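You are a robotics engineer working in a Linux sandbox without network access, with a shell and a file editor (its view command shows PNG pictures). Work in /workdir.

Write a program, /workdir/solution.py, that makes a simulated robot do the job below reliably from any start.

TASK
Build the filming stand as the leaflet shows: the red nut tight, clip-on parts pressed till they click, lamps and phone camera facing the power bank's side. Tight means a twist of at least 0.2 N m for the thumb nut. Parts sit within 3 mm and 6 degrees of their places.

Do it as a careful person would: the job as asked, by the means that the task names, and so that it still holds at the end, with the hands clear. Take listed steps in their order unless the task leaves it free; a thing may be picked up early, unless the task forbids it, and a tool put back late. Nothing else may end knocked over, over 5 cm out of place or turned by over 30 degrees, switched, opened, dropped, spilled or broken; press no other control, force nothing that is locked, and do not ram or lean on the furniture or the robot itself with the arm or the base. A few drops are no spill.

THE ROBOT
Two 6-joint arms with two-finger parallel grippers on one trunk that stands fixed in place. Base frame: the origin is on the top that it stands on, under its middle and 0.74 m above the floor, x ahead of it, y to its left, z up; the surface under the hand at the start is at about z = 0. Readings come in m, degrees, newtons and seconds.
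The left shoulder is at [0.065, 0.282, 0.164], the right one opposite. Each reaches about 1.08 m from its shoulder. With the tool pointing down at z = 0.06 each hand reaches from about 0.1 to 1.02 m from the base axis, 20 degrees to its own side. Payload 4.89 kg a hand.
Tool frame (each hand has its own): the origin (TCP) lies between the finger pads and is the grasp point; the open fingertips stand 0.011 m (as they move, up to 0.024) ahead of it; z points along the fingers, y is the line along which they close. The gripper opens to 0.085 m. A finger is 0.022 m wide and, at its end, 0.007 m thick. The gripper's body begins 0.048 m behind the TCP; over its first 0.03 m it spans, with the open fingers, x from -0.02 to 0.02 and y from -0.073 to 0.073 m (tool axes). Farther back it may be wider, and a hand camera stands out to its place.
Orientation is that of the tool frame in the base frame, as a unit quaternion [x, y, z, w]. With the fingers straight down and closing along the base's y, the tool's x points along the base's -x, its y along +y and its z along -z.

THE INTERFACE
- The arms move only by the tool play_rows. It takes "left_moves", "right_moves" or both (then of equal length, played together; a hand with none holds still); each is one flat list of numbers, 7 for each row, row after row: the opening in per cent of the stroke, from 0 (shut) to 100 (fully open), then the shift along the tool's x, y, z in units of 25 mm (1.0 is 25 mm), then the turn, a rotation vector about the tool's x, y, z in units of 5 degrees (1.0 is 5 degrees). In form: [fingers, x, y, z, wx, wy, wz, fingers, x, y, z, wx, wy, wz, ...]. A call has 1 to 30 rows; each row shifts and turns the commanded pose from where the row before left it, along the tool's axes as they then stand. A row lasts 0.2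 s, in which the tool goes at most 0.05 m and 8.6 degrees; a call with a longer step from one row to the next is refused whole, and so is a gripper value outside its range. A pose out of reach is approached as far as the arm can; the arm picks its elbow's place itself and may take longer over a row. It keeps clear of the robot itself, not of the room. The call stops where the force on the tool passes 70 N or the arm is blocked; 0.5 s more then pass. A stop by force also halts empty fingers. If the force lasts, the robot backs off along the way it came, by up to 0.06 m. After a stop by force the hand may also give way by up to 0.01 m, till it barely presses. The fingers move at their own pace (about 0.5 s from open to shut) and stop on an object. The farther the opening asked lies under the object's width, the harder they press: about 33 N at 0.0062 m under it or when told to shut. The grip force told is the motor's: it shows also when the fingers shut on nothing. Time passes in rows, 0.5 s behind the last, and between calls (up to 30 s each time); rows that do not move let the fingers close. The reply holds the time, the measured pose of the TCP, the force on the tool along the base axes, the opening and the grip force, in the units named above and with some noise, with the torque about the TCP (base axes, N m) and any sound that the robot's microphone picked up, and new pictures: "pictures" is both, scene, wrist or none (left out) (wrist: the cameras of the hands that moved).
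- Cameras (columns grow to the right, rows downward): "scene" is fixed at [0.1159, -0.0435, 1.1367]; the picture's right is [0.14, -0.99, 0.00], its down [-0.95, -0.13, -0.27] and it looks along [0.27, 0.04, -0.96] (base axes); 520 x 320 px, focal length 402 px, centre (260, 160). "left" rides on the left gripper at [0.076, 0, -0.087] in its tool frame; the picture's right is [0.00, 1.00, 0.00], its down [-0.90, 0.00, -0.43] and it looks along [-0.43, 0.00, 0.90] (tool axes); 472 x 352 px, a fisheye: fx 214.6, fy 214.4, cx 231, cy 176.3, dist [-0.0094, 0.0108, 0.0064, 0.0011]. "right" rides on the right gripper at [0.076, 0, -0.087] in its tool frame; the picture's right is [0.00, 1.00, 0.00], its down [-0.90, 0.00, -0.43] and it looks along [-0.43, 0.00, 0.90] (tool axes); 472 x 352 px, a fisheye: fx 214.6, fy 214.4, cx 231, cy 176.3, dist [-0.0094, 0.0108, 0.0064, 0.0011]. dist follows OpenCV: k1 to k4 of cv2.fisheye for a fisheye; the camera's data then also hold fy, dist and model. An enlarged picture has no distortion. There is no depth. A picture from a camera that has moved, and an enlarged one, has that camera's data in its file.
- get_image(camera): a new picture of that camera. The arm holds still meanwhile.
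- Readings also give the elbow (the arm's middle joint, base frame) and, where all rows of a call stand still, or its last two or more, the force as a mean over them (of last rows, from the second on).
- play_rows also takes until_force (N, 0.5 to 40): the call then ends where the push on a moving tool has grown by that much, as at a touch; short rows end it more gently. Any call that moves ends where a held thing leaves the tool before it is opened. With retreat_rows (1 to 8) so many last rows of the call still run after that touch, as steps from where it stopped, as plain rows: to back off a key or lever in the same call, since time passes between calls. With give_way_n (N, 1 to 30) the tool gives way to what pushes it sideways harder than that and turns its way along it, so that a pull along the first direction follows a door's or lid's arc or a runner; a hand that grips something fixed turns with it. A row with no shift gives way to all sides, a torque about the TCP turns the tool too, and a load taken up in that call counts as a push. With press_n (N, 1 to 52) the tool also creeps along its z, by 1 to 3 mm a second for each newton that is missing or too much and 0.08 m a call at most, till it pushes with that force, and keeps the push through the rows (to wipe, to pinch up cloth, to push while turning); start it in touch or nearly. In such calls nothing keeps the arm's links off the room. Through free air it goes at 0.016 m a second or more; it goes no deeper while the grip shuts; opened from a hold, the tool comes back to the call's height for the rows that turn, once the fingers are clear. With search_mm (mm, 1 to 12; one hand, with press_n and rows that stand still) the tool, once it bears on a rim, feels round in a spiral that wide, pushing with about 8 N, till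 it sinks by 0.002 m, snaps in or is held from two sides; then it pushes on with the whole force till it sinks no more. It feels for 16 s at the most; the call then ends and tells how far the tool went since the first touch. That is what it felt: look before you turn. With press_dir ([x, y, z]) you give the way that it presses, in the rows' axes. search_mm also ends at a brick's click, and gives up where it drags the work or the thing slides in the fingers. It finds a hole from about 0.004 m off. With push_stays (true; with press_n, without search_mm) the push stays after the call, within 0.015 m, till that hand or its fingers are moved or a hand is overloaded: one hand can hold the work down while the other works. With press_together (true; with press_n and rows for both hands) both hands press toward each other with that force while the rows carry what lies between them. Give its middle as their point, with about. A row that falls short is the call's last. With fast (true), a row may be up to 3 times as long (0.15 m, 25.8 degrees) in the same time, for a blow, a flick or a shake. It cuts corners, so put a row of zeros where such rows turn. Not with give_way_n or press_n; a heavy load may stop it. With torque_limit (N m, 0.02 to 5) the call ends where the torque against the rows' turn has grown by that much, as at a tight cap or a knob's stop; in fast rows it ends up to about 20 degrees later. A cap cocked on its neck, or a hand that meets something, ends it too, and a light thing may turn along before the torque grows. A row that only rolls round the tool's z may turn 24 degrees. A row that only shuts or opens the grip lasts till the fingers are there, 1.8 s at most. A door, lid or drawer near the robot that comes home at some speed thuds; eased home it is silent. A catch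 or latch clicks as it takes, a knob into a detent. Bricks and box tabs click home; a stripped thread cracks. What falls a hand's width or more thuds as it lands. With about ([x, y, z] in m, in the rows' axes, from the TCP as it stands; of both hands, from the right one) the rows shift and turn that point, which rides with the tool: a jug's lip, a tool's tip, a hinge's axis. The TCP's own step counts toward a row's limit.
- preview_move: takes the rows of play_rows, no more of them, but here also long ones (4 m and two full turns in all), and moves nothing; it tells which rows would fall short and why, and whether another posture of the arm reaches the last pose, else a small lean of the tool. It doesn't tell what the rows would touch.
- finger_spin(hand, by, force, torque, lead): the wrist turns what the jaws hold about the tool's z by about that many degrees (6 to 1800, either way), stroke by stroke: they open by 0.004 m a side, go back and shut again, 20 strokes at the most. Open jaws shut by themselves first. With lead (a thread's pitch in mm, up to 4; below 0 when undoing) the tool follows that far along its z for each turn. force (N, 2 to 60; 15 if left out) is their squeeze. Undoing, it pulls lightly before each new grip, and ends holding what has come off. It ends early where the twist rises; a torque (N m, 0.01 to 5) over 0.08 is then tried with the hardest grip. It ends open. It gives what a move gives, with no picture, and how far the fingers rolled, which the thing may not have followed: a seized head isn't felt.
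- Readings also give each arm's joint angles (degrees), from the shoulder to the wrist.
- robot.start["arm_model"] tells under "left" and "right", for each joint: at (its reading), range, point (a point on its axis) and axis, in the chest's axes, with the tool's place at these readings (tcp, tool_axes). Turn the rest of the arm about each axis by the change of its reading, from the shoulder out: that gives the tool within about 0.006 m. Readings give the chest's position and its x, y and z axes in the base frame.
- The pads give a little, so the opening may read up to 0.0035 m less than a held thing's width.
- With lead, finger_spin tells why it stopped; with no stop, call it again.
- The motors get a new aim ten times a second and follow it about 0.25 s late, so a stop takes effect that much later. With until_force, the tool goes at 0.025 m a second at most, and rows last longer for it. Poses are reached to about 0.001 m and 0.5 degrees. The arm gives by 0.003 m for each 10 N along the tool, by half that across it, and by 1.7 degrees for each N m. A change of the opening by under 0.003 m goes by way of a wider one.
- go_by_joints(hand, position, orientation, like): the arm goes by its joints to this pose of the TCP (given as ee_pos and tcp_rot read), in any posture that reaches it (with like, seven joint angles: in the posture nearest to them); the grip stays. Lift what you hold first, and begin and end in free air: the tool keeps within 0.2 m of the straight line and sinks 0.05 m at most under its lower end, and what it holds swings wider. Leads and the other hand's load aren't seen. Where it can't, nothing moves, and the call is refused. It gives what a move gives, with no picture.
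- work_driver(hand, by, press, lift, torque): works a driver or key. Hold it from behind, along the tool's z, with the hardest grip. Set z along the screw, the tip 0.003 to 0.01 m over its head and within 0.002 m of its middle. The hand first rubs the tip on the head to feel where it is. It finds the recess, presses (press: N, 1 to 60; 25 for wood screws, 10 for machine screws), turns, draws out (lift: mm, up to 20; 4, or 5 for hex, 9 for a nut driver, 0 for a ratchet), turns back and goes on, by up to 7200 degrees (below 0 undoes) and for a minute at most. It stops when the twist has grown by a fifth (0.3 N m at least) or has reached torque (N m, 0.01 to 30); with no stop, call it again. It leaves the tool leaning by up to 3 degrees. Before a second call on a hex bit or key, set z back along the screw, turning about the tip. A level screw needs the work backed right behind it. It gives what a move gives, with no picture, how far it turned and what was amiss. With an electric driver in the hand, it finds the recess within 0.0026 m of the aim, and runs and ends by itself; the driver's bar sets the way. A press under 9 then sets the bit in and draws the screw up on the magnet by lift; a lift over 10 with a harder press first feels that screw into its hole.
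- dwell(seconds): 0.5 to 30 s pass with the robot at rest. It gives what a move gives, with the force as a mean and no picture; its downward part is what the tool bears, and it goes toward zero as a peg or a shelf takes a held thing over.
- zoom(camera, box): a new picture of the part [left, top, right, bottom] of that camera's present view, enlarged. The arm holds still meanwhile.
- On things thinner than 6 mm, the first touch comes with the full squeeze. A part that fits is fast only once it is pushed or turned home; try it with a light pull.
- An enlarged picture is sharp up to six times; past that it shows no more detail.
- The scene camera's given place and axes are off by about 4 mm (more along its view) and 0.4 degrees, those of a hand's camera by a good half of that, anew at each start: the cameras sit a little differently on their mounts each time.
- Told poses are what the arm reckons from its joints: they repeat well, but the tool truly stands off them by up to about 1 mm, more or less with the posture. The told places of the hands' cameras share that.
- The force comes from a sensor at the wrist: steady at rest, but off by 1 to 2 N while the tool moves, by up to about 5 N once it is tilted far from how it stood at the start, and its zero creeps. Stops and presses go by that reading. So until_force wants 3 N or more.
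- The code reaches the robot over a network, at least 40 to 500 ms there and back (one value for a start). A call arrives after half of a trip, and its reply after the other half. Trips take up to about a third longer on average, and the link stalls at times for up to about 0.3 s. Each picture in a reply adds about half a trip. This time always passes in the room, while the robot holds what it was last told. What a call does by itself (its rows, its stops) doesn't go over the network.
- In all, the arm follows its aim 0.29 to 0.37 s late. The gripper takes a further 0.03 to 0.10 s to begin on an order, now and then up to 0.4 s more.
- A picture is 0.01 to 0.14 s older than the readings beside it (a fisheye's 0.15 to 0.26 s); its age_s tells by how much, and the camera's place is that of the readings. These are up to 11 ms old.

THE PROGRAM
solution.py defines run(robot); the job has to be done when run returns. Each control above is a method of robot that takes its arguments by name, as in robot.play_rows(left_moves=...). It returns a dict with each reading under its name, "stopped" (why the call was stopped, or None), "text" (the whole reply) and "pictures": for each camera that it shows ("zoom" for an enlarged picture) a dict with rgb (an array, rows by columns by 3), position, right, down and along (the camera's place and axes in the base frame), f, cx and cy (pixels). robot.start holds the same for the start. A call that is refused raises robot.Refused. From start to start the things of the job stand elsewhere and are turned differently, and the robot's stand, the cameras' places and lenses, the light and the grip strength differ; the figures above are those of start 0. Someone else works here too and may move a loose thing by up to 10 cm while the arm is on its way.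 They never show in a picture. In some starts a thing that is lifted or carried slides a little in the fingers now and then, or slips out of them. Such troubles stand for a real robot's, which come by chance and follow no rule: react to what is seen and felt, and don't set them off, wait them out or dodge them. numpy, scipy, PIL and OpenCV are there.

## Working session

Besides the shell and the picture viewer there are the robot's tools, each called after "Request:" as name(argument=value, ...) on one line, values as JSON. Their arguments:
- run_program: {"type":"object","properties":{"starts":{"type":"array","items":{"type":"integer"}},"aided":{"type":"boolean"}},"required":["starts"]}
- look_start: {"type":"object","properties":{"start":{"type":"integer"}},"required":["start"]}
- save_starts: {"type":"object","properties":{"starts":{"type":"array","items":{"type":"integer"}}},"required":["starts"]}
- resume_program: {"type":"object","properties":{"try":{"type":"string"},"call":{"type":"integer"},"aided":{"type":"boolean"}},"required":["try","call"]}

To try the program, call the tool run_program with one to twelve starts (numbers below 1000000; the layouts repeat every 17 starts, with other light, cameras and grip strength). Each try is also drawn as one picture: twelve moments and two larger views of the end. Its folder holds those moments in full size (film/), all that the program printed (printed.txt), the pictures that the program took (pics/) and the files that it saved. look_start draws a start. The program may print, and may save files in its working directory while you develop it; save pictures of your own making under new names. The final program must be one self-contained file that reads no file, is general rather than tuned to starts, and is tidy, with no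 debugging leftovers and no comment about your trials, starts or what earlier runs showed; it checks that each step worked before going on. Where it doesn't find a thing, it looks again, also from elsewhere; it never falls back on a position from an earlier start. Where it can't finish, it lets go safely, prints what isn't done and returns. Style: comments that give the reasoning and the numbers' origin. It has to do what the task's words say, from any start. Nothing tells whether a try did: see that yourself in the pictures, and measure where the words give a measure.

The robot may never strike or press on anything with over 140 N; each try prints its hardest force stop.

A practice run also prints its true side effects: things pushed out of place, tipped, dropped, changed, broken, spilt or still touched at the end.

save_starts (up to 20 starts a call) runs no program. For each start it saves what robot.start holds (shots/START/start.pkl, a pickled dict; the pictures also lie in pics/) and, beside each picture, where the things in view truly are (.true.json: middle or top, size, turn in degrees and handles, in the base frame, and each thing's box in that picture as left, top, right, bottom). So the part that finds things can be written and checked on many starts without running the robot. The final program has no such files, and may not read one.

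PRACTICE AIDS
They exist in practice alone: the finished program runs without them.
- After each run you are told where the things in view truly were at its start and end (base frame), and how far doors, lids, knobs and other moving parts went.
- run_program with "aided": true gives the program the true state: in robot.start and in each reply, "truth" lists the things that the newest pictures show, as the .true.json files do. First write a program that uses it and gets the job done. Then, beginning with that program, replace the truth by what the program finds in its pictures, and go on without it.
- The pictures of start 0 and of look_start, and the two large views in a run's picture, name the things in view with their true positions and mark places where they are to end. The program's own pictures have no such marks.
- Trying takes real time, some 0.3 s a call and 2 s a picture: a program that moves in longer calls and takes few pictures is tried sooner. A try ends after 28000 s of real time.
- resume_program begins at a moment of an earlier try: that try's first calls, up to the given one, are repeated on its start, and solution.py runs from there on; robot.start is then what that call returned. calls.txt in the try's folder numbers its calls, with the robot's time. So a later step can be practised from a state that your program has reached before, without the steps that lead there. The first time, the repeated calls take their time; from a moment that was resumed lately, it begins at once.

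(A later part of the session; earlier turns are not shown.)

```bash
cd /workdir; cat dev/p8_find.py dev/p9_scout.py
```

```text
# ----------------------------------------------------------------------------
# Finding a thing whose place is not known: very many poses are guessed and rated
# roughly, the best are improved by small random changes, and then fitted properly
# ----------------------------------------------------------------------------

TABLE = (0.0, -0.58, 0.72, 0.58)  # the part of the table that is searched: x and y, from and to
SAMPLES = 256                     # so many points on a shape's faces and on its edges rate a pose at the most
BINS = 6                          # an edge's direction in a picture is told to 30 degrees


def scatter(count):
    """Points in the unit square of which any first few lie evenly (the R2 sequence)."""
    return np.arange(1, count + 1)[:, None] * (0.7548776662, 0.5698402910) % 1


def sphere(count):
    height, angle = 2 * scatter(count)[:, 0] - 1, 2 * np.pi * scatter(count)[:, 1]
    return np.column_stack([np.sqrt(1 - height ** 2)[:, None] * np.column_stack([np.cos(angle), np.sin(angle)]), height])


DIRECTIONS = sphere(300)  # about 12 degrees apart
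FLIPS = np.array([(-1, -1, 1), (1, -1, -1), (-1, 1, -1)])  # half turns about z, x and y


@functools.cache
def aspects(shape):
    """For each direction, what is seen of a shape from there (about its centre): points on the faces,
    on the edges and a step along these; the faces' solids; and what each of the points counts."""
    points, solids, weights = [], [], []
    for d in DIRECTIONS:
        eye, across = shape.centre + (0.3 + shape.reach) * d, unit(np.cross(d, (0.3, 0.5, 0.8)))
        rays = shape.centre + shape.reach * (2 * scatter(2500) - 1) @ [across, np.cross(d, across)] - eye
        depth, solid = shape.first_hit(eye, eye + rays, 0.0)
        hits = np.flatnonzero(np.isfinite(depth))
        faces = np.resize(hits, SAMPLES)
        p, tangent, outline = shape.edges(eye)
        weight = np.linalg.norm(np.cross(tangent, d), axis=1) * np.where(outline, 1.0, 0.5)
        edges = np.searchsorted(np.cumsum(weight), scatter(SAMPLES)[:, 0] * weight.sum())
        points.append([eye + depth[faces, None] * rays[faces], p[edges], p[edges] + MM * tangent[edges]])
        solids.append(solid[faces])
        weights.append((len(hits), weight.sum()))
    return (np.array(points) - shape.centre).astype(np.float32), np.array(solids), weights / np.mean(weights, axis=0)


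class Clues:
    """What one view says for and against a shape at each pixel, given the other things."""

    def __init__(self, view, shape, others):
        self.view, self.shape = view, shape
        self.depth = view.backdrop(others)
        names, self.layer = np.unique(shape.tints, return_inverse=True)
        # A tint counts for a pose only where nothing else accounts for it, and its absence against.
        shown = np.array([view.tints[name] for name in names], np.float32) / 255
        news = [0 if name in ("pale", "bright", "glass") else view.open_table([(s, T) for s, T in others if {name, "ink"} & set(s.tints)])
                for name in names]
        self.faces = np.array([tint * new - (1 - tint) for tint, new in zip(shown, news)])

    def rate(self, R, at, count):
        """For poses (axes, centre): the evidence summed over so many samples, and how much was in view."""
        view, (points, solids, weights) = self.view, aspects(self.shape)
        k = (np.einsum("nij,ni->nj", R, view.eye - at) @ DIRECTIONS.T).argmax(1)
        axes = (view.T[:3, :3].T @ R).transpose(0, 2, 1).astype(np.float32)
        local = points[k, :, :count] @ axes[:, None] + apply(inv(view.T), at).astype(np.float32)[:, None, None]
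        pixels = local[..., :2] / np.maximum(local[..., 2:], 0.01) * view.f + view.centre.astype(np.float32)
        along = pixels[:, 2] - pixels[:, 1]
        bins = np.rint(np.arctan2(along[..., 1], along[..., 0]) * (BINS / np.pi)).astype(int) % BINS
        column, row = (np.clip(pixels[:, :2, :, i] + 0.5, 0, view.size[i] - 1).astype(int) for i in (0, 1))
        depth = self.depth[row, column]
        seen = local[:, :2, :, 2] < depth + 0.006
        faces = self.faces[self.layer[solids[k, :count]], row[:, 0], column[:, 0]] * seen[:, 0]
        edges = (view.creases[bins, row[:, 1], column[:, 1]] / np.float32(128) - 0.4) * seen[:, 1]
        # Edges count only as far as the tints between them are right.
        right = 1 + np.minimum(faces, 0).sum(1) / (seen[:, 0].sum(1) + 1e-9)
        return weights[k, 0] * faces.mean(1) + weights[k, 1] * edges.mean(1) * right, (depth > 0).mean((1, 2))


def rate(clues, R, at, count):
    """The mean evidence for each pose in the views that show it; one view alone isn't trusted in full."""
    total, views = np.zeros(len(at)), np.ones(len(at))
    for clue in clues:
        near = clue.view.shows(at, clue.shape.reach)
        if near.any():
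            evidence, framed = clue.rate(R[near], at[near], count)
            total[near] += evidence
            views[near] += framed
    return total / views


class Relief:
    """A map of the height of the highest of these things, or of the table."""

    def __init__(self, things):
        self.upper = np.zeros((450, 540), np.float32)
        for shape, T in things:
            points = apply(T, shape.skin(0.003))
            np.maximum.at(self.upper, self.cells(points), points[:, 2])
        self.lower = cv2.erode(self.upper, np.ones((5, 5)))

    @staticmethod
    def cells(points):
        return tuple(np.clip((points[..., k] + margin) / 0.003, 0, size - 1).astype(int)
                     for k, margin, size in ((0, 0.3, 450), (1, 0.8, 540)))

    def sunk(self, points):
        """How deep each point lies under the map, at least and at most."""
        cells = self.cells(points)
        return [heights[cells] - points[..., 2] for heights in (self.lower, self.upper)]


def guesses(shape, clues, others, area, rests, yaws):
    """The likeliest poses of a shape, the best first. It stands as in one of the rests,
    turned within the yaws, or without rests it lies in any way on anything."""
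    dice = np.random.default_rng(0)
    skin = dice.permutation(shape.skin(0.006) - shape.centre)[:150]
    # It may lie under the bar as well as on it.
    low = [(s, T) for s, T in others if T[2, 3] < 0.1 and s is not SHAPES["bar"]]
    grounds = [] if rests else [Relief(others), Relief(low)]

    def sunk(R, at):
        return np.array([ground.sunk(skin @ R.transpose(0, 2, 1) + at[:, None]) for ground in grounds])

    def draw(xy):
        count = len(xy)
        spin = Rotation.from_rotvec(np.outer(dice.uniform(*yaws, count), (0, 0, 1)))
        if rests:
            rest = np.array(rests)[dice.integers(len(rests), size=count)]
            return spin.as_matrix() @ rest[:, :3, :3], np.column_stack([xy, rest[:, 2, :3] @ shape.centre + rest[:, 2, 3]])
        # Half of the guesses lie flat on a face, the others lean.
        lean = Rotation.from_rotvec(dice.normal(0, 25 * DEG, (count, 3)) * dice.integers(2, size=(count, 1)))
        R = (spin * lean * Rotation.create_group("O")[dice.integers(24, size=count)]).as_matrix()
        heights = sunk(R, np.pad(xy, ((0, 0), (0, 1)))).max(-1).reshape(4, count)
        return R, np.column_stack([xy, np.choose(dice.integers(4, size=count), heights)])

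    def distinct(R, at, ratings, count, distance, angle):
        chosen, free = [], np.ones(len(at), bool)
        while len(chosen) < count and free.any():
            chosen.append(np.where(free, ratings, -np.inf).argmax())
            free &= ((np.linalg.norm(at - at[chosen[-1]], axis=1) > distance)
                     | ((R * R[chosen[-1]]).sum((1, 2)) < 1 + 2 * np.cos(angle) - 1e-6))
        return R[chosen], at[chosen]

    size = min(shape.reach, 0.06)
    effort = 1 if rests else 3
    R, at = draw(area[:2] + scatter(12000 * effort) * np.subtract(area[2:], area[:2]))
    sites = distinct(R, at, rate(clues, R, at, 24), 12 * effort, 0.7 * size, np.pi)[1]
    sites = [draw(site[:2] + dice.normal(0, 0.004 + size / 4, (700 * effort, 2))) for site in sites]
    sites = [distinct(R, at, rate(clues, R, at, 32), 4 + 2 * effort, 0.01, 25 * DEG) for R, at in sites]
    R, at = (np.concatenate(column) for column in zip(*sites))
    shift, turn = ((1, 1, 0), (0, 0, 1)) if rests else ((1, 1, 1), (1, 1, 1))
    for k, step in enumerate(np.geomspace(0.006, 0.0006, 16)):
        if k == 8 and np.ptp(yaws) > np.pi:  # The parts look much the same turned round or over, so that is tried with the best.
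            over = [(R[:4] * signs, at[:4] + (R[:4] - R[:4] * signs) @ skin.mean(0)) for signs in FLIPS[:1 if rests else 3]]
            R, at = (np.concatenate(column) for column in zip((R, at), *over))
        steps = step * dice.uniform(0.3, 1.3, (len(at), 32, 1)) * (np.arange(32) > 0)[:, None]
        turns = (steps * dice.normal(size=(len(at), 32, 3)) * turn).reshape(-1, 3) * 1.5 / shape.reach
        R = Rotation.from_rotvec(turns).as_matrix() @ np.repeat(R, 32, axis=0)
        at = (at[:, None] + steps * dice.normal(size=(len(at), 32, 3)) * shift).reshape(-1, 3)
        ratings = rate(clues, R, at, 64 if k < 11 else 128)
        if grounds:  # It doesn't hover, and only a little of it can sink into a slot.
            least, most = sunk(R, at).swapaxes(0, 1)
            ratings -= 30 * (np.maximum(least, 0).mean(-1) + np.maximum(-most.max(-1) - 0.002, 0)).min(0)
        best = ratings.reshape(-1, 32).argmax(1) + 32 * np.arange(len(at) // 32)
        R, at = distinct(R[best], at[best], ratings[best], max(8, int(0.78 * len(best))), 0.004, 10 * DEG)
    return [pose(a, Rotation.from_matrix(r).as_rotvec()) @ pose(-shape.centre) for r, a in zip(R, at)]


def likeness(shape, T, views, others=()):
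    """0 to 1: how well the pictures show each of the shape's tints where it should be."""
    skin, shares = shape.skin(0.004), {}
    points = apply(T, skin)
    for view in views:
        pixels = view.project(points)
        seen = view.inside(pixels)
        seen[seen] = ~view.blocked(points[seen], others)
        if seen.any():
            eye = apply(inv(T), view.eye)
            depth, solid = shape.first_hit(eye, skin[seen], 0.0)
            # Points near the outline are left out: a ray must pass through 1.5 mm of the thing.
            solid_enough = np.isfinite(depth) & np.isfinite(shape.first_hit(eye, skin[seen], 0.7 * MM)[0])
            for tint in set(shape.tints[solid[solid_enough]]):
                at = pixels[seen][solid_enough & (shape.tints[solid] == tint)]
                shares.setdefault(tint, []).extend(sample(view.tints[tint], at) / 255)
    weights = [min(len(values), 20) for values in shares.values()]
    return np.average([np.mean(values) for values in shares.values()], weights=weights) if shares else 0.0


def laid_level(thing, T):
    """The pose into which a thing at T would settle on a level surface at its lowest point."""
    middle, hull = thing.skin.mean(0), ConvexHull(thing.skin).equations
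    down = hull[:, :3] @ T[:3, :3].T
    angles = np.arccos(np.clip(-down[:, 2], -1, 1))
    # Of the faces of its hull that are nearly below, it takes the one that lets its middle sink lowest.
    k = (-hull @ (*middle, 1) + 0.002 * angles + (angles > angles.min() + 20 * DEG)).argmin()
    centre = apply(T, middle)
    T = pose(centre, unit(np.cross(down[k], (0, 0, -1))) * angles[k]) @ pose(-centre) @ T
    low = apply(T, thing.skin)[:, 2].min()
    return raised(T, -low) if low < 0.005 else T


def settle(thing, T, views, others, askew):
    """The fit of a thing that stands level, or else lies askew, within a few mm of the pose T."""
    shape = thing.shape
    turn, spans = 0.003 / shape.reach, dict(x=0.003, y=0.003, z=0.0004)
    if askew:
        spans.update(z=0.003, rx=2 * turn, ry=turn)
    if not shape.round.all() or not askew and abs(T[2, 2]) < 0.9:
        spans.update(rz=turn)
    axes = pose(apply(T, shape.centre), turn_of(T) if askew else (0, 0, 0))
    return Fit(shape, T, views, freedoms(axes, **spans), others, searched=0)


def locate(thing, views, others, area, rests):
    """The likeliest pose of the thing in these pictures, and its merit (0 to 1)."""
    shape, found = thing.shape, []
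    clues, yaws = [Clues(view, shape, others) for view in views], (-np.pi, np.pi)
    if thing.kind == "leaflet":  # it stands at the back and faces the robot
        area, yaws = (0.5, *area[1:]), (-130 * DEG, -50 * DEG)
    for guess in guesses(shape, clues, others, area, rests, yaws):
        near = [view for view in views if view.shows(apply(guess, shape.centre), shape.reach)]
        for start, askew in [(guess, thing.kind == "bar")] if rests else [(laid_level(thing, guess), False), (guess, True)]:
            fit = settle(thing, start, near, others, askew)
            points = apply(fit.T, thing.skin)
            gaps = np.min([np.full(len(points), 1.0)] + [s.distance(apply(inv(T), points)) for s, T in others], axis=0)
            # It can't be inside anything, and only leans where it has something to lean on.
            trust = 1 - 0.6 * ramp(np.mean(gaps < -0.002), 0.03, 0.3)
            trust *= 1 if rests or not askew else 0.95 if gaps.min() < 0.004 else 0.7
            rating = trust * rate(clues, fit.T[None, :3, :3], apply(fit.T, shape.centre)[None], SAMPLES)[0]
            merit = fit.score * likeness(shape, fit.T, near, others)
            # Where nothing tells top from bottom, it is taken to be upright.
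            found.append((rating * np.sqrt(merit) * (1 + 0.03 * fit.T[2, 2]), merit * min(1.0, rating / 0.3), fit.T))
    return max(found, key=lambda find: find[0])


# ----------------------------------------------------------------------------
# Looking for things and measuring them
# ----------------------------------------------------------------------------

FOUND = 0.24  # the merit from which a find counts: true ones get 0.3 to 0.8, look-alikes under 0.2
SHARP = 0.4   # the same for the support of a fit in a close-up
# Large things first, since what they hide and what they explain helps with the small ones
SEARCH_ORDER = ("leaflet", "foot", "bar", "block", "bar rest", "left lamp", "right lamp", "cradle", "microphone",
                "power bank", "nut", "windshield", "phone", "blue filter", "orange filter", "column")
# Six patches that cover the table, each small enough for one undistorted picture
TILES = [np.array([(x + a * 0.18, y + b * 0.2, 0.03) for a in (-1, 0, 1) for b in (-1, 0, 1)])
         for x in (0.19, 0.53) for y in (-0.37, 0, 0.37)]


class Scout:
    """Keeps the room's things where the hand cameras show them."""

    def __init__(self, room):
        self.room, self.eyes = room, Eyes(room)

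    @staticmethod
    def lookout(at):
        """A tool pose there whose camera faces the middle of the table."""
        return tool_down(at, 0, np.arctan2(0.38 - at[0], 0.55) - 10 * DEG)

    def overview(self, unsure):
        """Pictures of the table: by each hand of its own side, and by both of the whole.
        The unsure arms first look at their fingertips again, now against another background."""
        room, views = self.room, []
        homes = {arm: self.lookout(room.pose_by_base(arm, arm.q[0], 0.42, 0.44, 0)[:3, 3]) for arm in room.arms.values()}
        for arm, home in homes.items():
            arm.go([raised(arm.T, max(0, 0.40 - arm.T[2, 3])), home])
            room.least_swing[arm] = min(room.least_swing[arm], arm.q[0] - 2 * DEG)
            if arm in unsure:
                self.eyes.calibrate(arm)
        for arm in homes:
            views += [self.eyes.close_up(arm.hand, tile, 0) for tile in TILES if tile[4, 1] * arm.linkage.base[1] >= 0]
        for arm, spot in zip(homes, ((0.28, 0.04, 0.42), (0.49, -0.02, 0.44))):
            if self.visit(arm, self.lookout(spot)):
                views += [self.eyes.close_up(arm.hand, tile, 0) for tile in TILES]
                self.visit(arm, homes[arm])
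        return views

    def survey(self):
        room = self.room
        unsure = [arm for arm in room.arms.values() if not self.eyes.calibrate(arm)]
        views = self.overview(unsure)
        for name in SEARCH_ORDER:
            self.spot(room.things[name], views)
        for name in ("column", "foot", *STEPS):
            if room.things[name].missing:
                self.find(room.things[name])
            room.least_swing = {}

    def whereabouts(self, thing):
        """The area in which a thing is looked for first: the flat parts stand in the block, the bar by its rest."""
        beside, margin = ("bar", 0.15) if thing.kind == "bar rest" else ("block", 0.0)
        if self.room.things[beside].missing or beside == "block" and RESTS.get(thing.kind, [None])[0] is not ON_BLOCK:
            return TABLE
        points = self.room.things[beside].points[:, :2]
        return (*points.min(0) - margin, *points.max(0) + margin)

    def visit(self, arm, T):
        """Go to a place to look from, if there is a clear way."""
        if self.room.gap(arm, self.room.posture(arm, T), self.room.standing()) < TRAVEL_GAP:
            return False
        try:
            self.room.travel(arm, T)
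        except NoWay:
            return False
        return True

    def spot(self, thing, views, area=TABLE):
        merit, T = locate(thing, views, self.room.around(thing), area)
        if merit >= FOUND:
            self.room.shift(thing, T)
        return merit >= FOUND

    def circle(self, centre):
        """Pictures of the table within 17 cm of a point, from up to three sides."""
        patch = np.array([(centre[0] + a, centre[1] + b, 0.03) for a in (-0.17, 0, 0.17) for b in (-0.17, 0, 0.17)])
        arms = sorted(self.room.arms.values(), key=lambda arm: (arm.load is not None, -centre[1] * arm.linkage.base[1]))
        views = []
        for side in (0, 120, -120):
            for arm, height, turn in itertools.product(arms, (0.27, 0.34), (0, 40, -40)):
                if self.visit(arm, flat(*centre, 0, (side + turn) * DEG) @ tool_down((-0.055, 0, height), 0, 15 * DEG)):
                    views.append(self.eyes.close_up(arm.hand, patch, 0))
                    break
        return views

    def find(self, thing):
        """Look for a missing thing: about its last place first, then all over the table."""
        centres = [tile[4, :2] for tile in TILES]
        if thing.T is not None:
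            centres.sort(key=lambda centre: np.linalg.norm(centre - thing.centre[:2]))
            centres.insert(0, thing.centre[:2])
        for centre in centres:
            views = self.circle(centre)
            if views and self.spot(thing, views, (*np.maximum(centre - 0.24, TABLE[:2]), *np.minimum(centre + 0.24, TABLE[2:]))):
                return
        raise Lost(f"the {thing.name} is nowhere to be seen")

    def look(self, arm, thing, focus):
        """Close-ups of a thing about a point of it: of a large one a wide and a narrow one."""
        distance = np.linalg.norm(thing.points - focus, axis=1)
        reaches = (0.13, 0.035) if thing.shape.reach > 0.09 else (0.13,)
        return [self.eyes.close_up(arm.hand, thing.points[distance < reach]) for reach in reaches]

    def fit(self, thing, views, axes=None, searched=3, **spans):
        """Fit a thing to pictures, within these spans of its noted pose: along and
        about the given axes, or else the level ones that lie along the thing."""
        axes = pose(thing.centre, (0, 0, yaw_of(thing.T)) if axes is None else turn_of(axes))
        if thing.shape.round.all() and abs(axes[:3, 2] @ thing.T[:3, 2]) > 0.9:
            searched -= "rz" in list(spans)[:searched]
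            spans.pop("rz", None)
        noted = self.room.things[thing.name]
        others = self.room.around(*([thing] if thing is noted else self.room.family(noted)))
        return Fit(thing.shape, thing.T, views, freedoms(axes, **spans), others, searched)

    def confirm(self, arm, thing, focus=None):
        """Set a standing thing's pose right by a close look; False if it isn't there. A mounted
        part is found first as one with the bar or the foot, whose many edges rule out mix-ups."""
        base = thing
        while base.host and base.name != "bar":
            base = base.host
        whole = self.room.whole(base)
        views = self.look(arm, whole, thing.centre if focus is None else focus)
        spans = dict(x=0.006, y=0.006, rz=min(0.006 / whole.shape.reach, 12 * DEG), z=0.0005)
        if base.kind == "bar":  # it may lie askew on its rest, and has some play on the column
            spans.update(rz=4 * DEG, z=0.002, rx=3 * DEG, ry=1 * DEG)
        fit = self.fit(whole, views, **spans)
        if fit.support < SHARP:
            return False
        self.room.shift(base, fit.T)
        if base is not thing:
            fit = self.fit(thing, views[-1:], x=0.0015, y=0.0015, rz=2 * DEG, z=0.0003)
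            if fit.support >= SHARP:
                self.room.shift(thing, fit.T)
        return True

    def look_in_hand(self, arm):
        """Note how the held part sits; False if it can't be made out.

        One picture tells distance badly (1 to 2 mm), so the hold that follows from
        the grip stays unless the part has slid and another fits clearly better."""
        thing, views = arm.load, self.look(arm, arm.load, arm.load.centre)
        kept = self.fit(thing, views, arm.T, x=0.6 * MM, y=0.4 * MM, z=0.2 * MM, ry=0.2 * DEG)
        free = self.fit(thing, views, arm.T, 4, x=0.008, z=0.008, ry=12 * DEG, y=0.6 * MM, rx=0.5 * DEG, rz=0.5 * DEG)
        best = free if free.score > kept.score + 0.12 else kept
        if best.score >= SHARP:
            arm.hold, thing.T = inv(arm.T) @ best.T, best.T
        return best.score >= SHARP
```

```bash
cd /workdir; cat dev/q1_plan.py dev/q2_build.py; cat dev/z_run.py dev/build.sh
```

```text
# ----------------------------------------------------------------------------
# Choosing a hand and a grip
# ----------------------------------------------------------------------------

# For each part, the best first: the direction of the closing line (0: along the part's y),
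# the width there and the place (x, y, the fingers' lowest height) of the grip, in mm. The
# heights leave 2 mm or more over the rim, rail or walls that stand round the mounted part.
GRIPS = {
    "power bank": [(0, 44, (0, 0, 9))],
    "column": [(0, 36, (0, 0, 98)), (0, 20, (0, 0, 60))],
    "bar": [(0, 56, (0, 0, 1.5)), (0, 56, (0, 0, 3)), (0, 56, (0, 0, 4.5))],
    "nut": [(0, 27, (0, 0, 4.5))],
    "microphone": [(0, 16, (0, 0, 42))],
    "cradle": [(0, 20, (0, 0, 14))],
    "lamp": [(90, 54, (0, 0, 38)), (0, 26, (0, 0, 44))],
    "windshield": [(0, 32, (0, 0, 8))],
    "blue filter": [(0, 3, (0, 0, 53))],
    "orange filter": [(0, 3, (0, 0, 53))],
    "phone": [(0, 8, (0, 0, 36))],
}
# In how many turns about its z a part is the same; the round ones are tried every 30 degrees.
TURNS = {"power bank": 2, "column": 4, "nut": 12, "microphone": 12, "cradle": 2, "windshield": 12,
         "blue filter": 2, "orange filter": 2}
STAND_OFF = 0.07  # this far behind the grip, the hand's camera looks straight at the part
LIFT = 0.03       # takes a part out of the block's 18 mm deep slots


def opened(width):
    """The opening for a part of this width: 6 mm a side to spare, many times a close look's
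    error; half of that at the bar, which may lie askew with one edge on the table."""
    return width + (0.006 if width > 0.055 else 0.012)


class Grip:
    """A way to hold a part: G is the tool's pose in the part's frame."""

    def __init__(self, heading, width, place, tilt, cost):
        self.width, self.tilt, self.cost = width * MM, tilt, cost
        # The grip's place is 8 mm up the pads; tilted, their 11 mm wide corner hangs lowest.
        middle = (np.array(place) + (0, 0, 8 * np.cos(tilt) + 11 * abs(np.sin(tilt)))) * MM
        self.G = tool_down(middle, heading * DEG, tilt) @ pose((0, 0, 8 * MM - fingertip(self.width)))


@functools.cache
def grips(kind):
    """All grips at which nothing but the pads touches the part, the plainest first."""
    flips = (0,) if kind in TURNS else (0, 180)
    tried = [Grip(heading + flip, width, place, tilt * DEG, rank + abs(tilt) / 15)
             for rank, (heading, width, place) in enumerate(GRIPS[kind])
             for flip in flips for tilt in range(-90, 91, 15)]
    free = [g for g in tried if shape_gap(SHAPES[kind], inv(g.G), gripper(round(g.width / MM) + 3)[1]) > MM]
    return sorted(free, key=lambda g: g.cost)


def likenesses(thing, T):
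    """The poses in which a thing looks and fits as it does at T."""
    count = TURNS.get(thing.kind, 1)
    return [T @ flat(0, 0, 0, 2 * np.pi * k / count) for k in range(count)]


def backed(T, by):
    return T @ pose((0, 0, -by))


def access(room, arm, thing, T, G, width, lift):
    """The least gap round the hand when it comes to the thing at T (or leaves it) along
    the fingers, and when it lifts it (or lowers it) by so much. G is the tool's pose on it."""
    at, others = T @ G, room.standing(thing)
    least = 0.01
    stages = [(backed(at, d), opened(width), others + [(thing.shape, T)]) for d in (0, STAND_OFF, 0.015, 0.04)]
    stages += [(raised(at, h), width, others) for h in (0, lift, lift / 2)]
    for tool, opening, things in stages:
        least = min(least, room.gap(arm, Posture(arm, tool, opening), things))
        if least < 0.8 * MM:
            return -1.0
    # From there the part has to get away, straight up or back along the fingers.
    ways = [[move(raised(at, lift), d) for d in (0.03, 0.06)] for move in (raised, backed)]
    free = any(all(room.gap(arm, Posture(arm, tool, width, thing, inv(G)), others) > 0.002 for tool in way) for way in ways)
    return least if free else -1.0


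def berths(room, arm, thing, T, G, width, lift):
    """Those of the poses like T at which the hand has access to the thing, as (effort, pose, joints).
    Room round the fingers counts most, then a posture well within the joints' ranges."""
    found = []
    for S in likenesses(thing, T):
        gap = access(room, arm, thing, S, G, width, lift)
        if gap > 0:
            q = arm.linkage.joints(S @ G)
            found.append((abs(q[5]) / 2 + 1.5 * abs(q[0]) - gap / MM, S, q))
    return found


def roomy(room, arm, tool, width):
    """Whether the robot's body and the other arm leave room for a grip with the tool at this pose."""
    postures = [Posture(arm, backed(tool, d), opened(width)) for d in (0, STAND_OFF)]
    return room.has_room(arm, postures) and room.allows(arm, tool)


def plans(room, thing, source, goal, lift, most=np.inf):
    """Ways to take a thing from one pose to another in one grip that costs no more than
    the most, the best first: (arm, grip, its pose at the source, at the goal)."""
    known = {}

    def has_room(arm, grip, T):
        key = arm, grip, T.tobytes()
        if key not in known:
            known[key] = roomy(room, arm, T @ grip.G, grip.width)
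        return known[key]

    for _, group in itertools.groupby([g for g in grips(thing.kind) if g.cost <= most], key=lambda g: g.cost):
        found = []
        for grip, arm in itertools.product(group, room.arms.values()):
            starts = berths(room, arm, thing, source, grip.G, grip.width, LIFT)
            ends = berths(room, arm, thing, goal, grip.G, grip.width, lift) if starts else []
            found += [(a + b + np.abs(qa - qb).max(), arm, grip, A, B)
                      for (a, A, qa), (b, B, qb) in itertools.product(starts, ends)]
        for _, arm, grip, A, B in sorted(found, key=lambda plan: plan[0]):
            if has_room(arm, grip, A) and has_room(arm, grip, B):
                yield arm, grip, A, B


def free_spots(room, thing, keep_clear):
    """Upright poses on the open table for a thing, the roomiest first. keep_clear
    holds points that will be taken later."""
    points = np.vstack([keep_clear] + [t.points for t in room.things.values() if not t.missing and t is not thing])
    points = points[::3] * (1, 1, 0) + (0, 0, 0.002)
    found = []
    for x, y in itertools.product(np.arange(0.24, 0.57, 0.04), np.arange(-0.44, 0.45, 0.04)):
        for yaw in np.arange(0, 360 / TURNS.get(thing.kind, 1), 45):
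            T = flat(x, y, 0, yaw * DEG)
            found.append((shape_gap(thing.shape, T, points, within=0.09) - 0.03 * np.hypot(x - 0.42, y), T))
    return [T for merit, T in sorted(found, key=lambda pair: -pair[0]) if merit > 0.01]


# ----------------------------------------------------------------------------
# Building the stand
# ----------------------------------------------------------------------------

ABOVE = 0.025    # a part is brought this far over its seat's rim for the last look
PITCH = 0.00125  # the stud's thread is M8; six turns take the nut down by 7.6 mm
TIGHT = 0.25     # N m: a quarter more than asked, and just under what the pads can hold
TRIES = 8
# The sockets' 1 mm chamfers catch a part within 1.4 mm; these shifts (mm) cover all up to 4 mm.
PECKS = [(0, 0), (0, 1.2), (0, -1.2), (1.8, 0), (-1.8, 0), (1.5, 2.2), (-1.5, -2.2), (1.5, -2.2), (-1.5, 2.2),
         (3.4, 0.6), (-3.4, -0.6), (0, 3.4), (0, -3.4)]


class Builder:
    def __init__(self, robot):
        self.robot, self.room = robot, Room(robot)
        self.scout, self.things = Scout(self.room), self.room.things

    def seat(self, thing):
        """Where a part belongs; its host need not be in place yet."""
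        step = STEPS[thing.name]
        host = self.things[step.host]
        return (host.T if host.host or host.name == "foot" else self.seat(host)) @ pose(step.place)

    def clicks(self):
        """How many catches are shut, by what was heard: each snaps shut and pops open."""
        sounds = sum((arm.sounds for arm in self.room.arms.values()), [])
        return sounds.count("snap") - sounds.count("pop")

    # ---- Taking a part and putting it down

    def direct(self, thing, source, most=np.inf):
        """Plans from a pose to the part's seat. The wrist can only spin a nut that it holds upright."""
        lift = STEPS[thing.name].depth + ABOVE
        return plans(self.room, thing, source, self.seat(thing), lift, 0 if thing.kind == "nut" else most)

    def spots(self, thing):
        bar = self.things["bar"]
        return free_spots(self.room, thing, apply(self.seat(bar), bar.skin))

    def take(self, thing, direct=True):
        """Pick a part up with a grip that serves at its seat or else on the open table."""
        staged = (plan for spot in self.spots(thing)[:12:4] for plan in plans(self.room, thing, thing.T, spot, LIFT))
        for arm, grip, A, B in itertools.chain(itertools.islice(self.direct(thing, thing.T), 6 * direct),
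                                               itertools.islice(staged, 6)):
            thing.T = A
            arm.set_fingers(opened(grip.width))
            self.room.make_way(arm, [backed(S @ grip.G, d) for S in (A, B) for d in (0, STAND_OFF)], 2 * ARM_GAP)
            try:
                self.room.travel(arm, backed(A @ grip.G, STAND_OFF), then=[A @ grip.G])
            except NoWay:
                continue
            self.grasp(arm, thing, grip)
            return arm
        raise NoWay(f"no hand can get at the {thing.name}")

    def grasp(self, arm, thing, grip):
        """Look at the part from close by, grip it and lift it off its place."""
        thing.missing = not self.scout.confirm(arm, thing)
        if thing.missing:
            raise Trouble(f"the {thing.name} is no longer where it was")
        if access(self.room, arm, thing, thing.T, grip.G, grip.width, LIFT) < 0:
            raise Trouble(f"the {thing.name} stands otherwise than was planned for")
        at = thing.T @ grip.G
        arm.home_in(backed(at, 0.04), (0, 0, 0), 0.6 * MM)
        if arm.follow([arm.aim @ inv(arm.T) @ at], until_force=5) and apart(arm.T, at)[0] > 1.5 * MM:
            arm.go([backed(arm.T, STAND_OFF)])
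            thing.missing = True
            raise Trouble(f"the fingers met something on the way to the {thing.name}")
        arm.set_fingers(0)
        arm.come_to_rest()
        width = arm.opening
        if abs(width - grip.width) > min(0.002, grip.width / 2):
            self.let_go(arm, grip.width)
            thing.missing = True
            raise Trouble(f"the fingers closed to {width / MM:.0f} mm at the {thing.name}")
        # The pads have centred the part and squared it up.
        off = apply(inv(arm.T), at[:3, 3]) * (1, 0, 1)
        arm.load, arm.hold, arm.width = thing, pose(off) @ inv(grip.G), width
        arm.go([raised(arm.aim, LIFT)], step=0.005)

    @staticmethod
    def let_go(arm, width):
        arm.load = None
        arm.set_fingers(opened(width))
        arm.go([backed(arm.aim, STAND_OFF)], step=0.015)

    def reachable(self, arm, goal, lift):
        """The poses like the goal to which the hand can bring its load, the easiest first."""
        found = berths(self.room, arm, arm.load, goal, inv(arm.hold), arm.width, lift)
        found.sort(key=lambda berth: berth[0] + np.abs(berth[2] - arm.q).max())
        return [S for _, S, _ in found if roomy(self.room, arm, S @ inv(arm.hold), arm.width)]

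    def put_down(self, arm):
        """Stand the held part on the open table, if possible where a plain grip leads on to its seat."""
        thing, spots = arm.load, self.spots(arm.load)[:60:3]
        handy = (spot for spot in spots if any(True for _ in self.direct(thing, spot, 1)))
        for spot in itertools.chain(handy, spots):
            for S in self.reachable(arm, spot, LIFT)[:1]:
                try:
                    self.room.travel(arm, raised(S @ inv(arm.hold), LIFT), then=[S @ inv(arm.hold)])
                except NoWay:
                    continue
                self.scout.look_in_hand(arm)
                arm.go([raised(S @ inv(arm.hold), 0.01)], step=0.01)
                arm.push(0.02, 3.5)
                self.let_go(arm, arm.width)
                thing.T = flat(*thing.T[:2, 3], 0, yaw_of(thing.T))
                return
        raise NoWay(f"there is no room to put the {thing.name} down")

    # ---- Mounting a part

    def vantages(self, arm, over):
        """Poses beside the one over the seat from which the camera sees the seat past
        the held part, and from which the hand can slide across."""
        room, thing, things = self.room, arm.load, self.room.standing()
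        host, _, depth, _ = STEPS[thing.name]
        seat = apply(self.seat(thing), [(0, 0, depth * k) for k in (0.5, 1)])
        across = unit(over[:3, 1] * (1, 1, 0))
        away = unit(np.cross(across, (0, 0, 1)))
        for back, side in ((25, 0), (0, 40), (0, -40), (45, 0), (25, 55), (25, -55), (0, 20), (0, -20), (0, 0)):
            T = moved(over, (back * away + side * across) * MM)
            in_view = [(thing.shape, T @ arm.hold), (gripper(round(arm.width / MM))[0], T)] + room.standing(self.things[host])
            eye = apply(T, self.scout.eyes.in_tool[arm.hand][:3, 3])
            if (abs(side) + back < 25 or not hidden(eye, seat, in_view, 0.002).any()) and all(
                    room.gap(arm, room.posture(arm, between(T, over, s)), things) > 0.003 for s in (0, 0.5)):
                yield T

    def offer(self, arm, turn):
        """Bring the held part just over its seat, by a close look at both.
        Returns the tool's pose at which the part is home."""
        thing = arm.load
        host, depth = self.things[STEPS[thing.name].host], STEPS[thing.name].depth

        def home():
            return self.seat(thing) @ turn @ inv(arm.hold)

        looks = 0
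        for T in itertools.islice(self.vantages(arm, raised(home(), depth + ABOVE)), 4):
            try:
                self.room.travel(arm, T, then=[raised(home(), depth), home()])
            except NoWay:
                continue
            looks += 1
            if self.scout.look_in_hand(arm) and self.scout.confirm(arm, host, apply(self.seat(thing), (0, 0, 0.7 * depth))):
                arm.go([raised(home(), depth + ABOVE)], step=0.01, settle=1)
                arm.home_in(raised(home(), depth + 0.005), arm.hold[:3, 3], 0.3 * MM)
                return home()
        if not looks:
            raise NoWay(f"there is no clear way to the place of the {thing.name}")
        self.things["foot"].missing = True
        raise Trouble(f"the {thing.name} and its place can't be made out")

    def sink(self, arm, home, due):
        """Let the hand down towards this height till so many catches are shut or it bears
        firmly, and ease off. Returns the height that was left.

        A sideways push of a few newtons on the bar springs the column's catch, so the hand
        gives way to it between steps, by a little less than the arm's own 0.15 mm a newton."""
        arm.follow([arm.aim], settle=2)
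        rest, touch = arm.force, 1.0
        for _ in range(60):
            left, felt = arm.T[2, 3] - home, arm.force - rest
            # The catches take 3 to 8 N.
            if self.clicks() >= due or felt[2] > (16 if left < 0.004 and due < np.inf else 7) or left < -0.007:
                break
            aside = moved(arm.aim, felt * (1, 1, 0) * 0.12 * MM * (np.hypot(*felt[:2]) > 1))
            if felt[2] > 2.5 or left < 0.003 or abs(left - touch) < 0.0015:
                arm.follow([raised(aside, -0.5 * MM)], settle=3)
            elif arm.follow([raised(aside, -min(0.007, left - 0.002))], step=0.5 * MM, settle=3, until_force=3.5):
                touch = arm.T[2, 3] - home
                arm.follow([arm.aim], settle=2)
        arm.follow([raised(arm.aim, 0.25 * MM * max(felt[2] - 1, 0))])
        return left

    def insert(self, arm, home):
        """Lower the part into its seat, and press it till it clicks if it clips on.
        Where it lands on the rim it is lifted and tried a little to the side."""
        thing, step, over = arm.load, STEPS[arm.load.name], arm.aim
        due = self.clicks() + 1 if step.clips else np.inf
        # Home is nearer than half way to the lowest ledge, that of the power bank's pocket or the
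        # column's boss. The nut sinks by 2.4 mm onto the stud's tip; from there it has to be turned.
        near = {"nut": step.depth - 1.2 * MM, "power bank": 0.0035, "bar": 0.0035}.get(thing.name, step.depth / 3)
        for x, y in PECKS:
            arm.follow([moved(over, thing.T[:3, :3] @ (x, y, 0) * MM)])
            left = self.sink(arm, home[2, 3], due)
            if left < near:
                return
            arm.go([raised(arm.aim, over[2, 3] - arm.aim[2, 3])], step=0.003)
        arm.go([raised(over, ABOVE)], step=0.005)
        raise Trouble(f"the {thing.name} stopped {left / MM:.0f} mm short of its seat")

    def press(self, thing, due):
        """Push a mounted part home with the shut fingertips, on top of whatever sits on it."""
        room, found = self.room, []
        points = room.whole(thing).points
        top = (*thing.T[:2, 3], points[np.hypot(*(points - thing.T[:3, 3])[:, :2].T) < 0.008, 2].max())
        for arm, yaw, tilt in itertools.product(room.arms.values(), range(0, 360, 30), (0, 20, -20)):
            at = tool_down(top, yaw * DEG, tilt * DEG) @ pose((-0.011 * np.sign(tilt), 0, -fingertip(0)))
            postures = [Posture(arm, raised(at, h), 0) for h in (0.004, 0.012, 0.05)]
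            gaps = [room.gap(arm, posture, room.standing()) for posture in postures]
            if min(gaps) > 0.002:
                effort = np.abs(postures[0].q - arm.q).max() + abs(tilt) / 10 - min(gaps[1:]) / MM
                found.append((effort, arm, at))
        for _, arm, at in sorted(found, key=lambda way: way[0])[:12]:
            arm.set_fingers(0)
            if self.scout.visit(arm, raised(at, 0.05)):
                arm.go([raised(at, 0.012)], step=0.005, until_force=5)
                self.sink(arm, at[2, 3], due)
                arm.go([raised(arm.aim, 0.05)], step=0.01)
                return

    def secure(self, suspects):
        """If a catch has not been heard to shut, or has sprung, press these parts in turn."""
        due = sum(step.clips for name, step in STEPS.items() if self.things[name].host)
        for thing in suspects:
            if self.clicks() < due and thing.host and STEPS[thing.name].clips:
                self.press(thing, self.clicks() + 1)
        return self.clicks() >= due

    def screw_down(self, arm, home):
        """Run the nut down in strokes of the wrist and tighten it."""
        arm.load, start, turns = None, arm.T[:3, 3], 0.0
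        # Opened by more than 2.5 mm a side, the fingers' corners would catch the cradle's rail.
        opening = 0.032

        def leeway():
            return np.array(arm.reply[arm.hand + " joints allow a turn about the tool's z of"]) * DEG

        def grip_anew(back):
            # The commanded pose drifts by about 1 mm a stroke; the nut's place follows from the turns.
            arm.set_fingers(opening)
            arm.roll(back, 23 * DEG)
            place = (*start[:2], max(start[2] - turns * PITCH, home[2, 3]))
            arm.follow([moved(arm.aim, place - arm.T[:3, 3])], settle=1)
            arm.set_fingers(0)

        while True:
            stroke = leeway().max() - 10 * DEG
            if arm.roll(stroke, 14 * DEG, PITCH, torque_limit=0.08):
                break
            turns += stroke / (2 * np.pi)
            if turns > 12:
                break
            grip_anew(leeway().min() + 10 * DEG)
        if leeway().max() < 70 * DEG:
            grip_anew(-80 * DEG)
        twist = 0
        for _ in range(30):
            arm.roll(2 * DEG, 2 * DEG)
            twist = max(twist, arm.twist)
            if twist > TIGHT:
                break
        # The twist turns the column by its play of 2 degrees and out of its catch in the foot.
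        arm.roll(-2.5 * DEG, 2.5 * DEG)
        arm.push(0.006, 7)
        arm.set_fingers(opening)
        if twist < 0.21:
            raise Trouble(f"the nut took a twist of {twist:.2f} N m only")

    def install(self, arm):
        """Mount the held part; False if it can't be done with this grip."""
        thing = arm.load
        host, _, depth, _ = STEPS[thing.name]
        if thing.kind == "nut" and (np.hypot(*arm.hold[:2, 3]) > MM or arm.hold[2, 2] > -np.cos(5 * DEG)):
            return False
        for S in self.reachable(arm, self.seat(thing), depth + ABOVE)[:3]:
            try:
                home = self.offer(arm, inv(self.seat(thing)) @ S)
                break
            except NoWay:
                continue
        else:
            return False
        self.insert(arm, home)
        if thing.kind == "nut":
            self.room.make_way(arm, [home @ flat(0, 0, 0, a) for a in np.arange(0, 360, 30) * DEG])
            self.screw_down(arm, home)
        self.let_go(arm, arm.width)
        thing.T, thing.host = self.seat(thing), self.things[host]
        return True

    def persist(self, thing, action):
        """Try an action on a part till it returns True, looking anew for what went missing."""
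        for _ in range(TRIES):
            try:
                for other in (self.things["foot"], thing):
                    if other.missing:
                        self.scout.find(other)
                if action(next((arm for arm in self.room.arms.values() if arm.load), None)):
                    return
            except Lost:
                raise
            except Trouble as trouble:
                print(f"Trying again: {trouble}.")
        raise Trouble(f"{TRIES} tries at the {thing.name} failed")

    def mount(self, thing):
        def action(holder):
            arm = holder or self.take(thing)
            return self.install(arm) or self.put_down(arm)

        self.persist(thing, action)
        self.secure([self.things["column"], thing])

    def move_aside(self, thing):
        self.persist(thing, lambda holder: self.put_down(holder or self.take(thing, direct=False)) or True)

    def hemmed_in(self):
        """The loose parts that the stand, once it has grown, would leave no fair grip on."""
        loose = [self.things[name] for name in STEPS if not self.things[name].host]
        places, seats, found = [t.T for t in loose], [self.seat(t) for t in loose], []
        for thing, seat in zip(loose, seats):
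            near = shape_gap(thing.shape, thing.T, self.things["bar"].points * (1, 1, 0), within=0.15) < 0.15
            if near and self.things["bar"] in loose[:loose.index(thing)] and not any(True for _ in self.direct(thing, thing.T, 2)):
                found.append(thing)
            thing.T = seat
        for thing, place in zip(loose, places):
            thing.T = place
        return found

    def build(self):
        self.scout.survey()
        for name in STEPS:
            if name == "bar":
                for thing in self.hemmed_in():
                    self.move_aside(thing)
            if not self.things[name].host:
                self.mount(self.things[name])


def run(robot):
    builder = Builder(robot)
    try:
        builder.build()
        print("The stand is built.")
    except (Trouble, robot.Refused) as trouble:
        print(f"Stopped: {trouble}.")
    for arm in builder.room.arms.values():
        builder.room.park(arm)
#!/bin/bash
# build.sh [extra.py]: lib.py = parts; solution.py = parts + extra
cd /workdir; cat dev/p[0-9]_*.py dev/q[0-9]_*.py > dev/lib.py; cat dev/lib.py "$@" > solution.py
```

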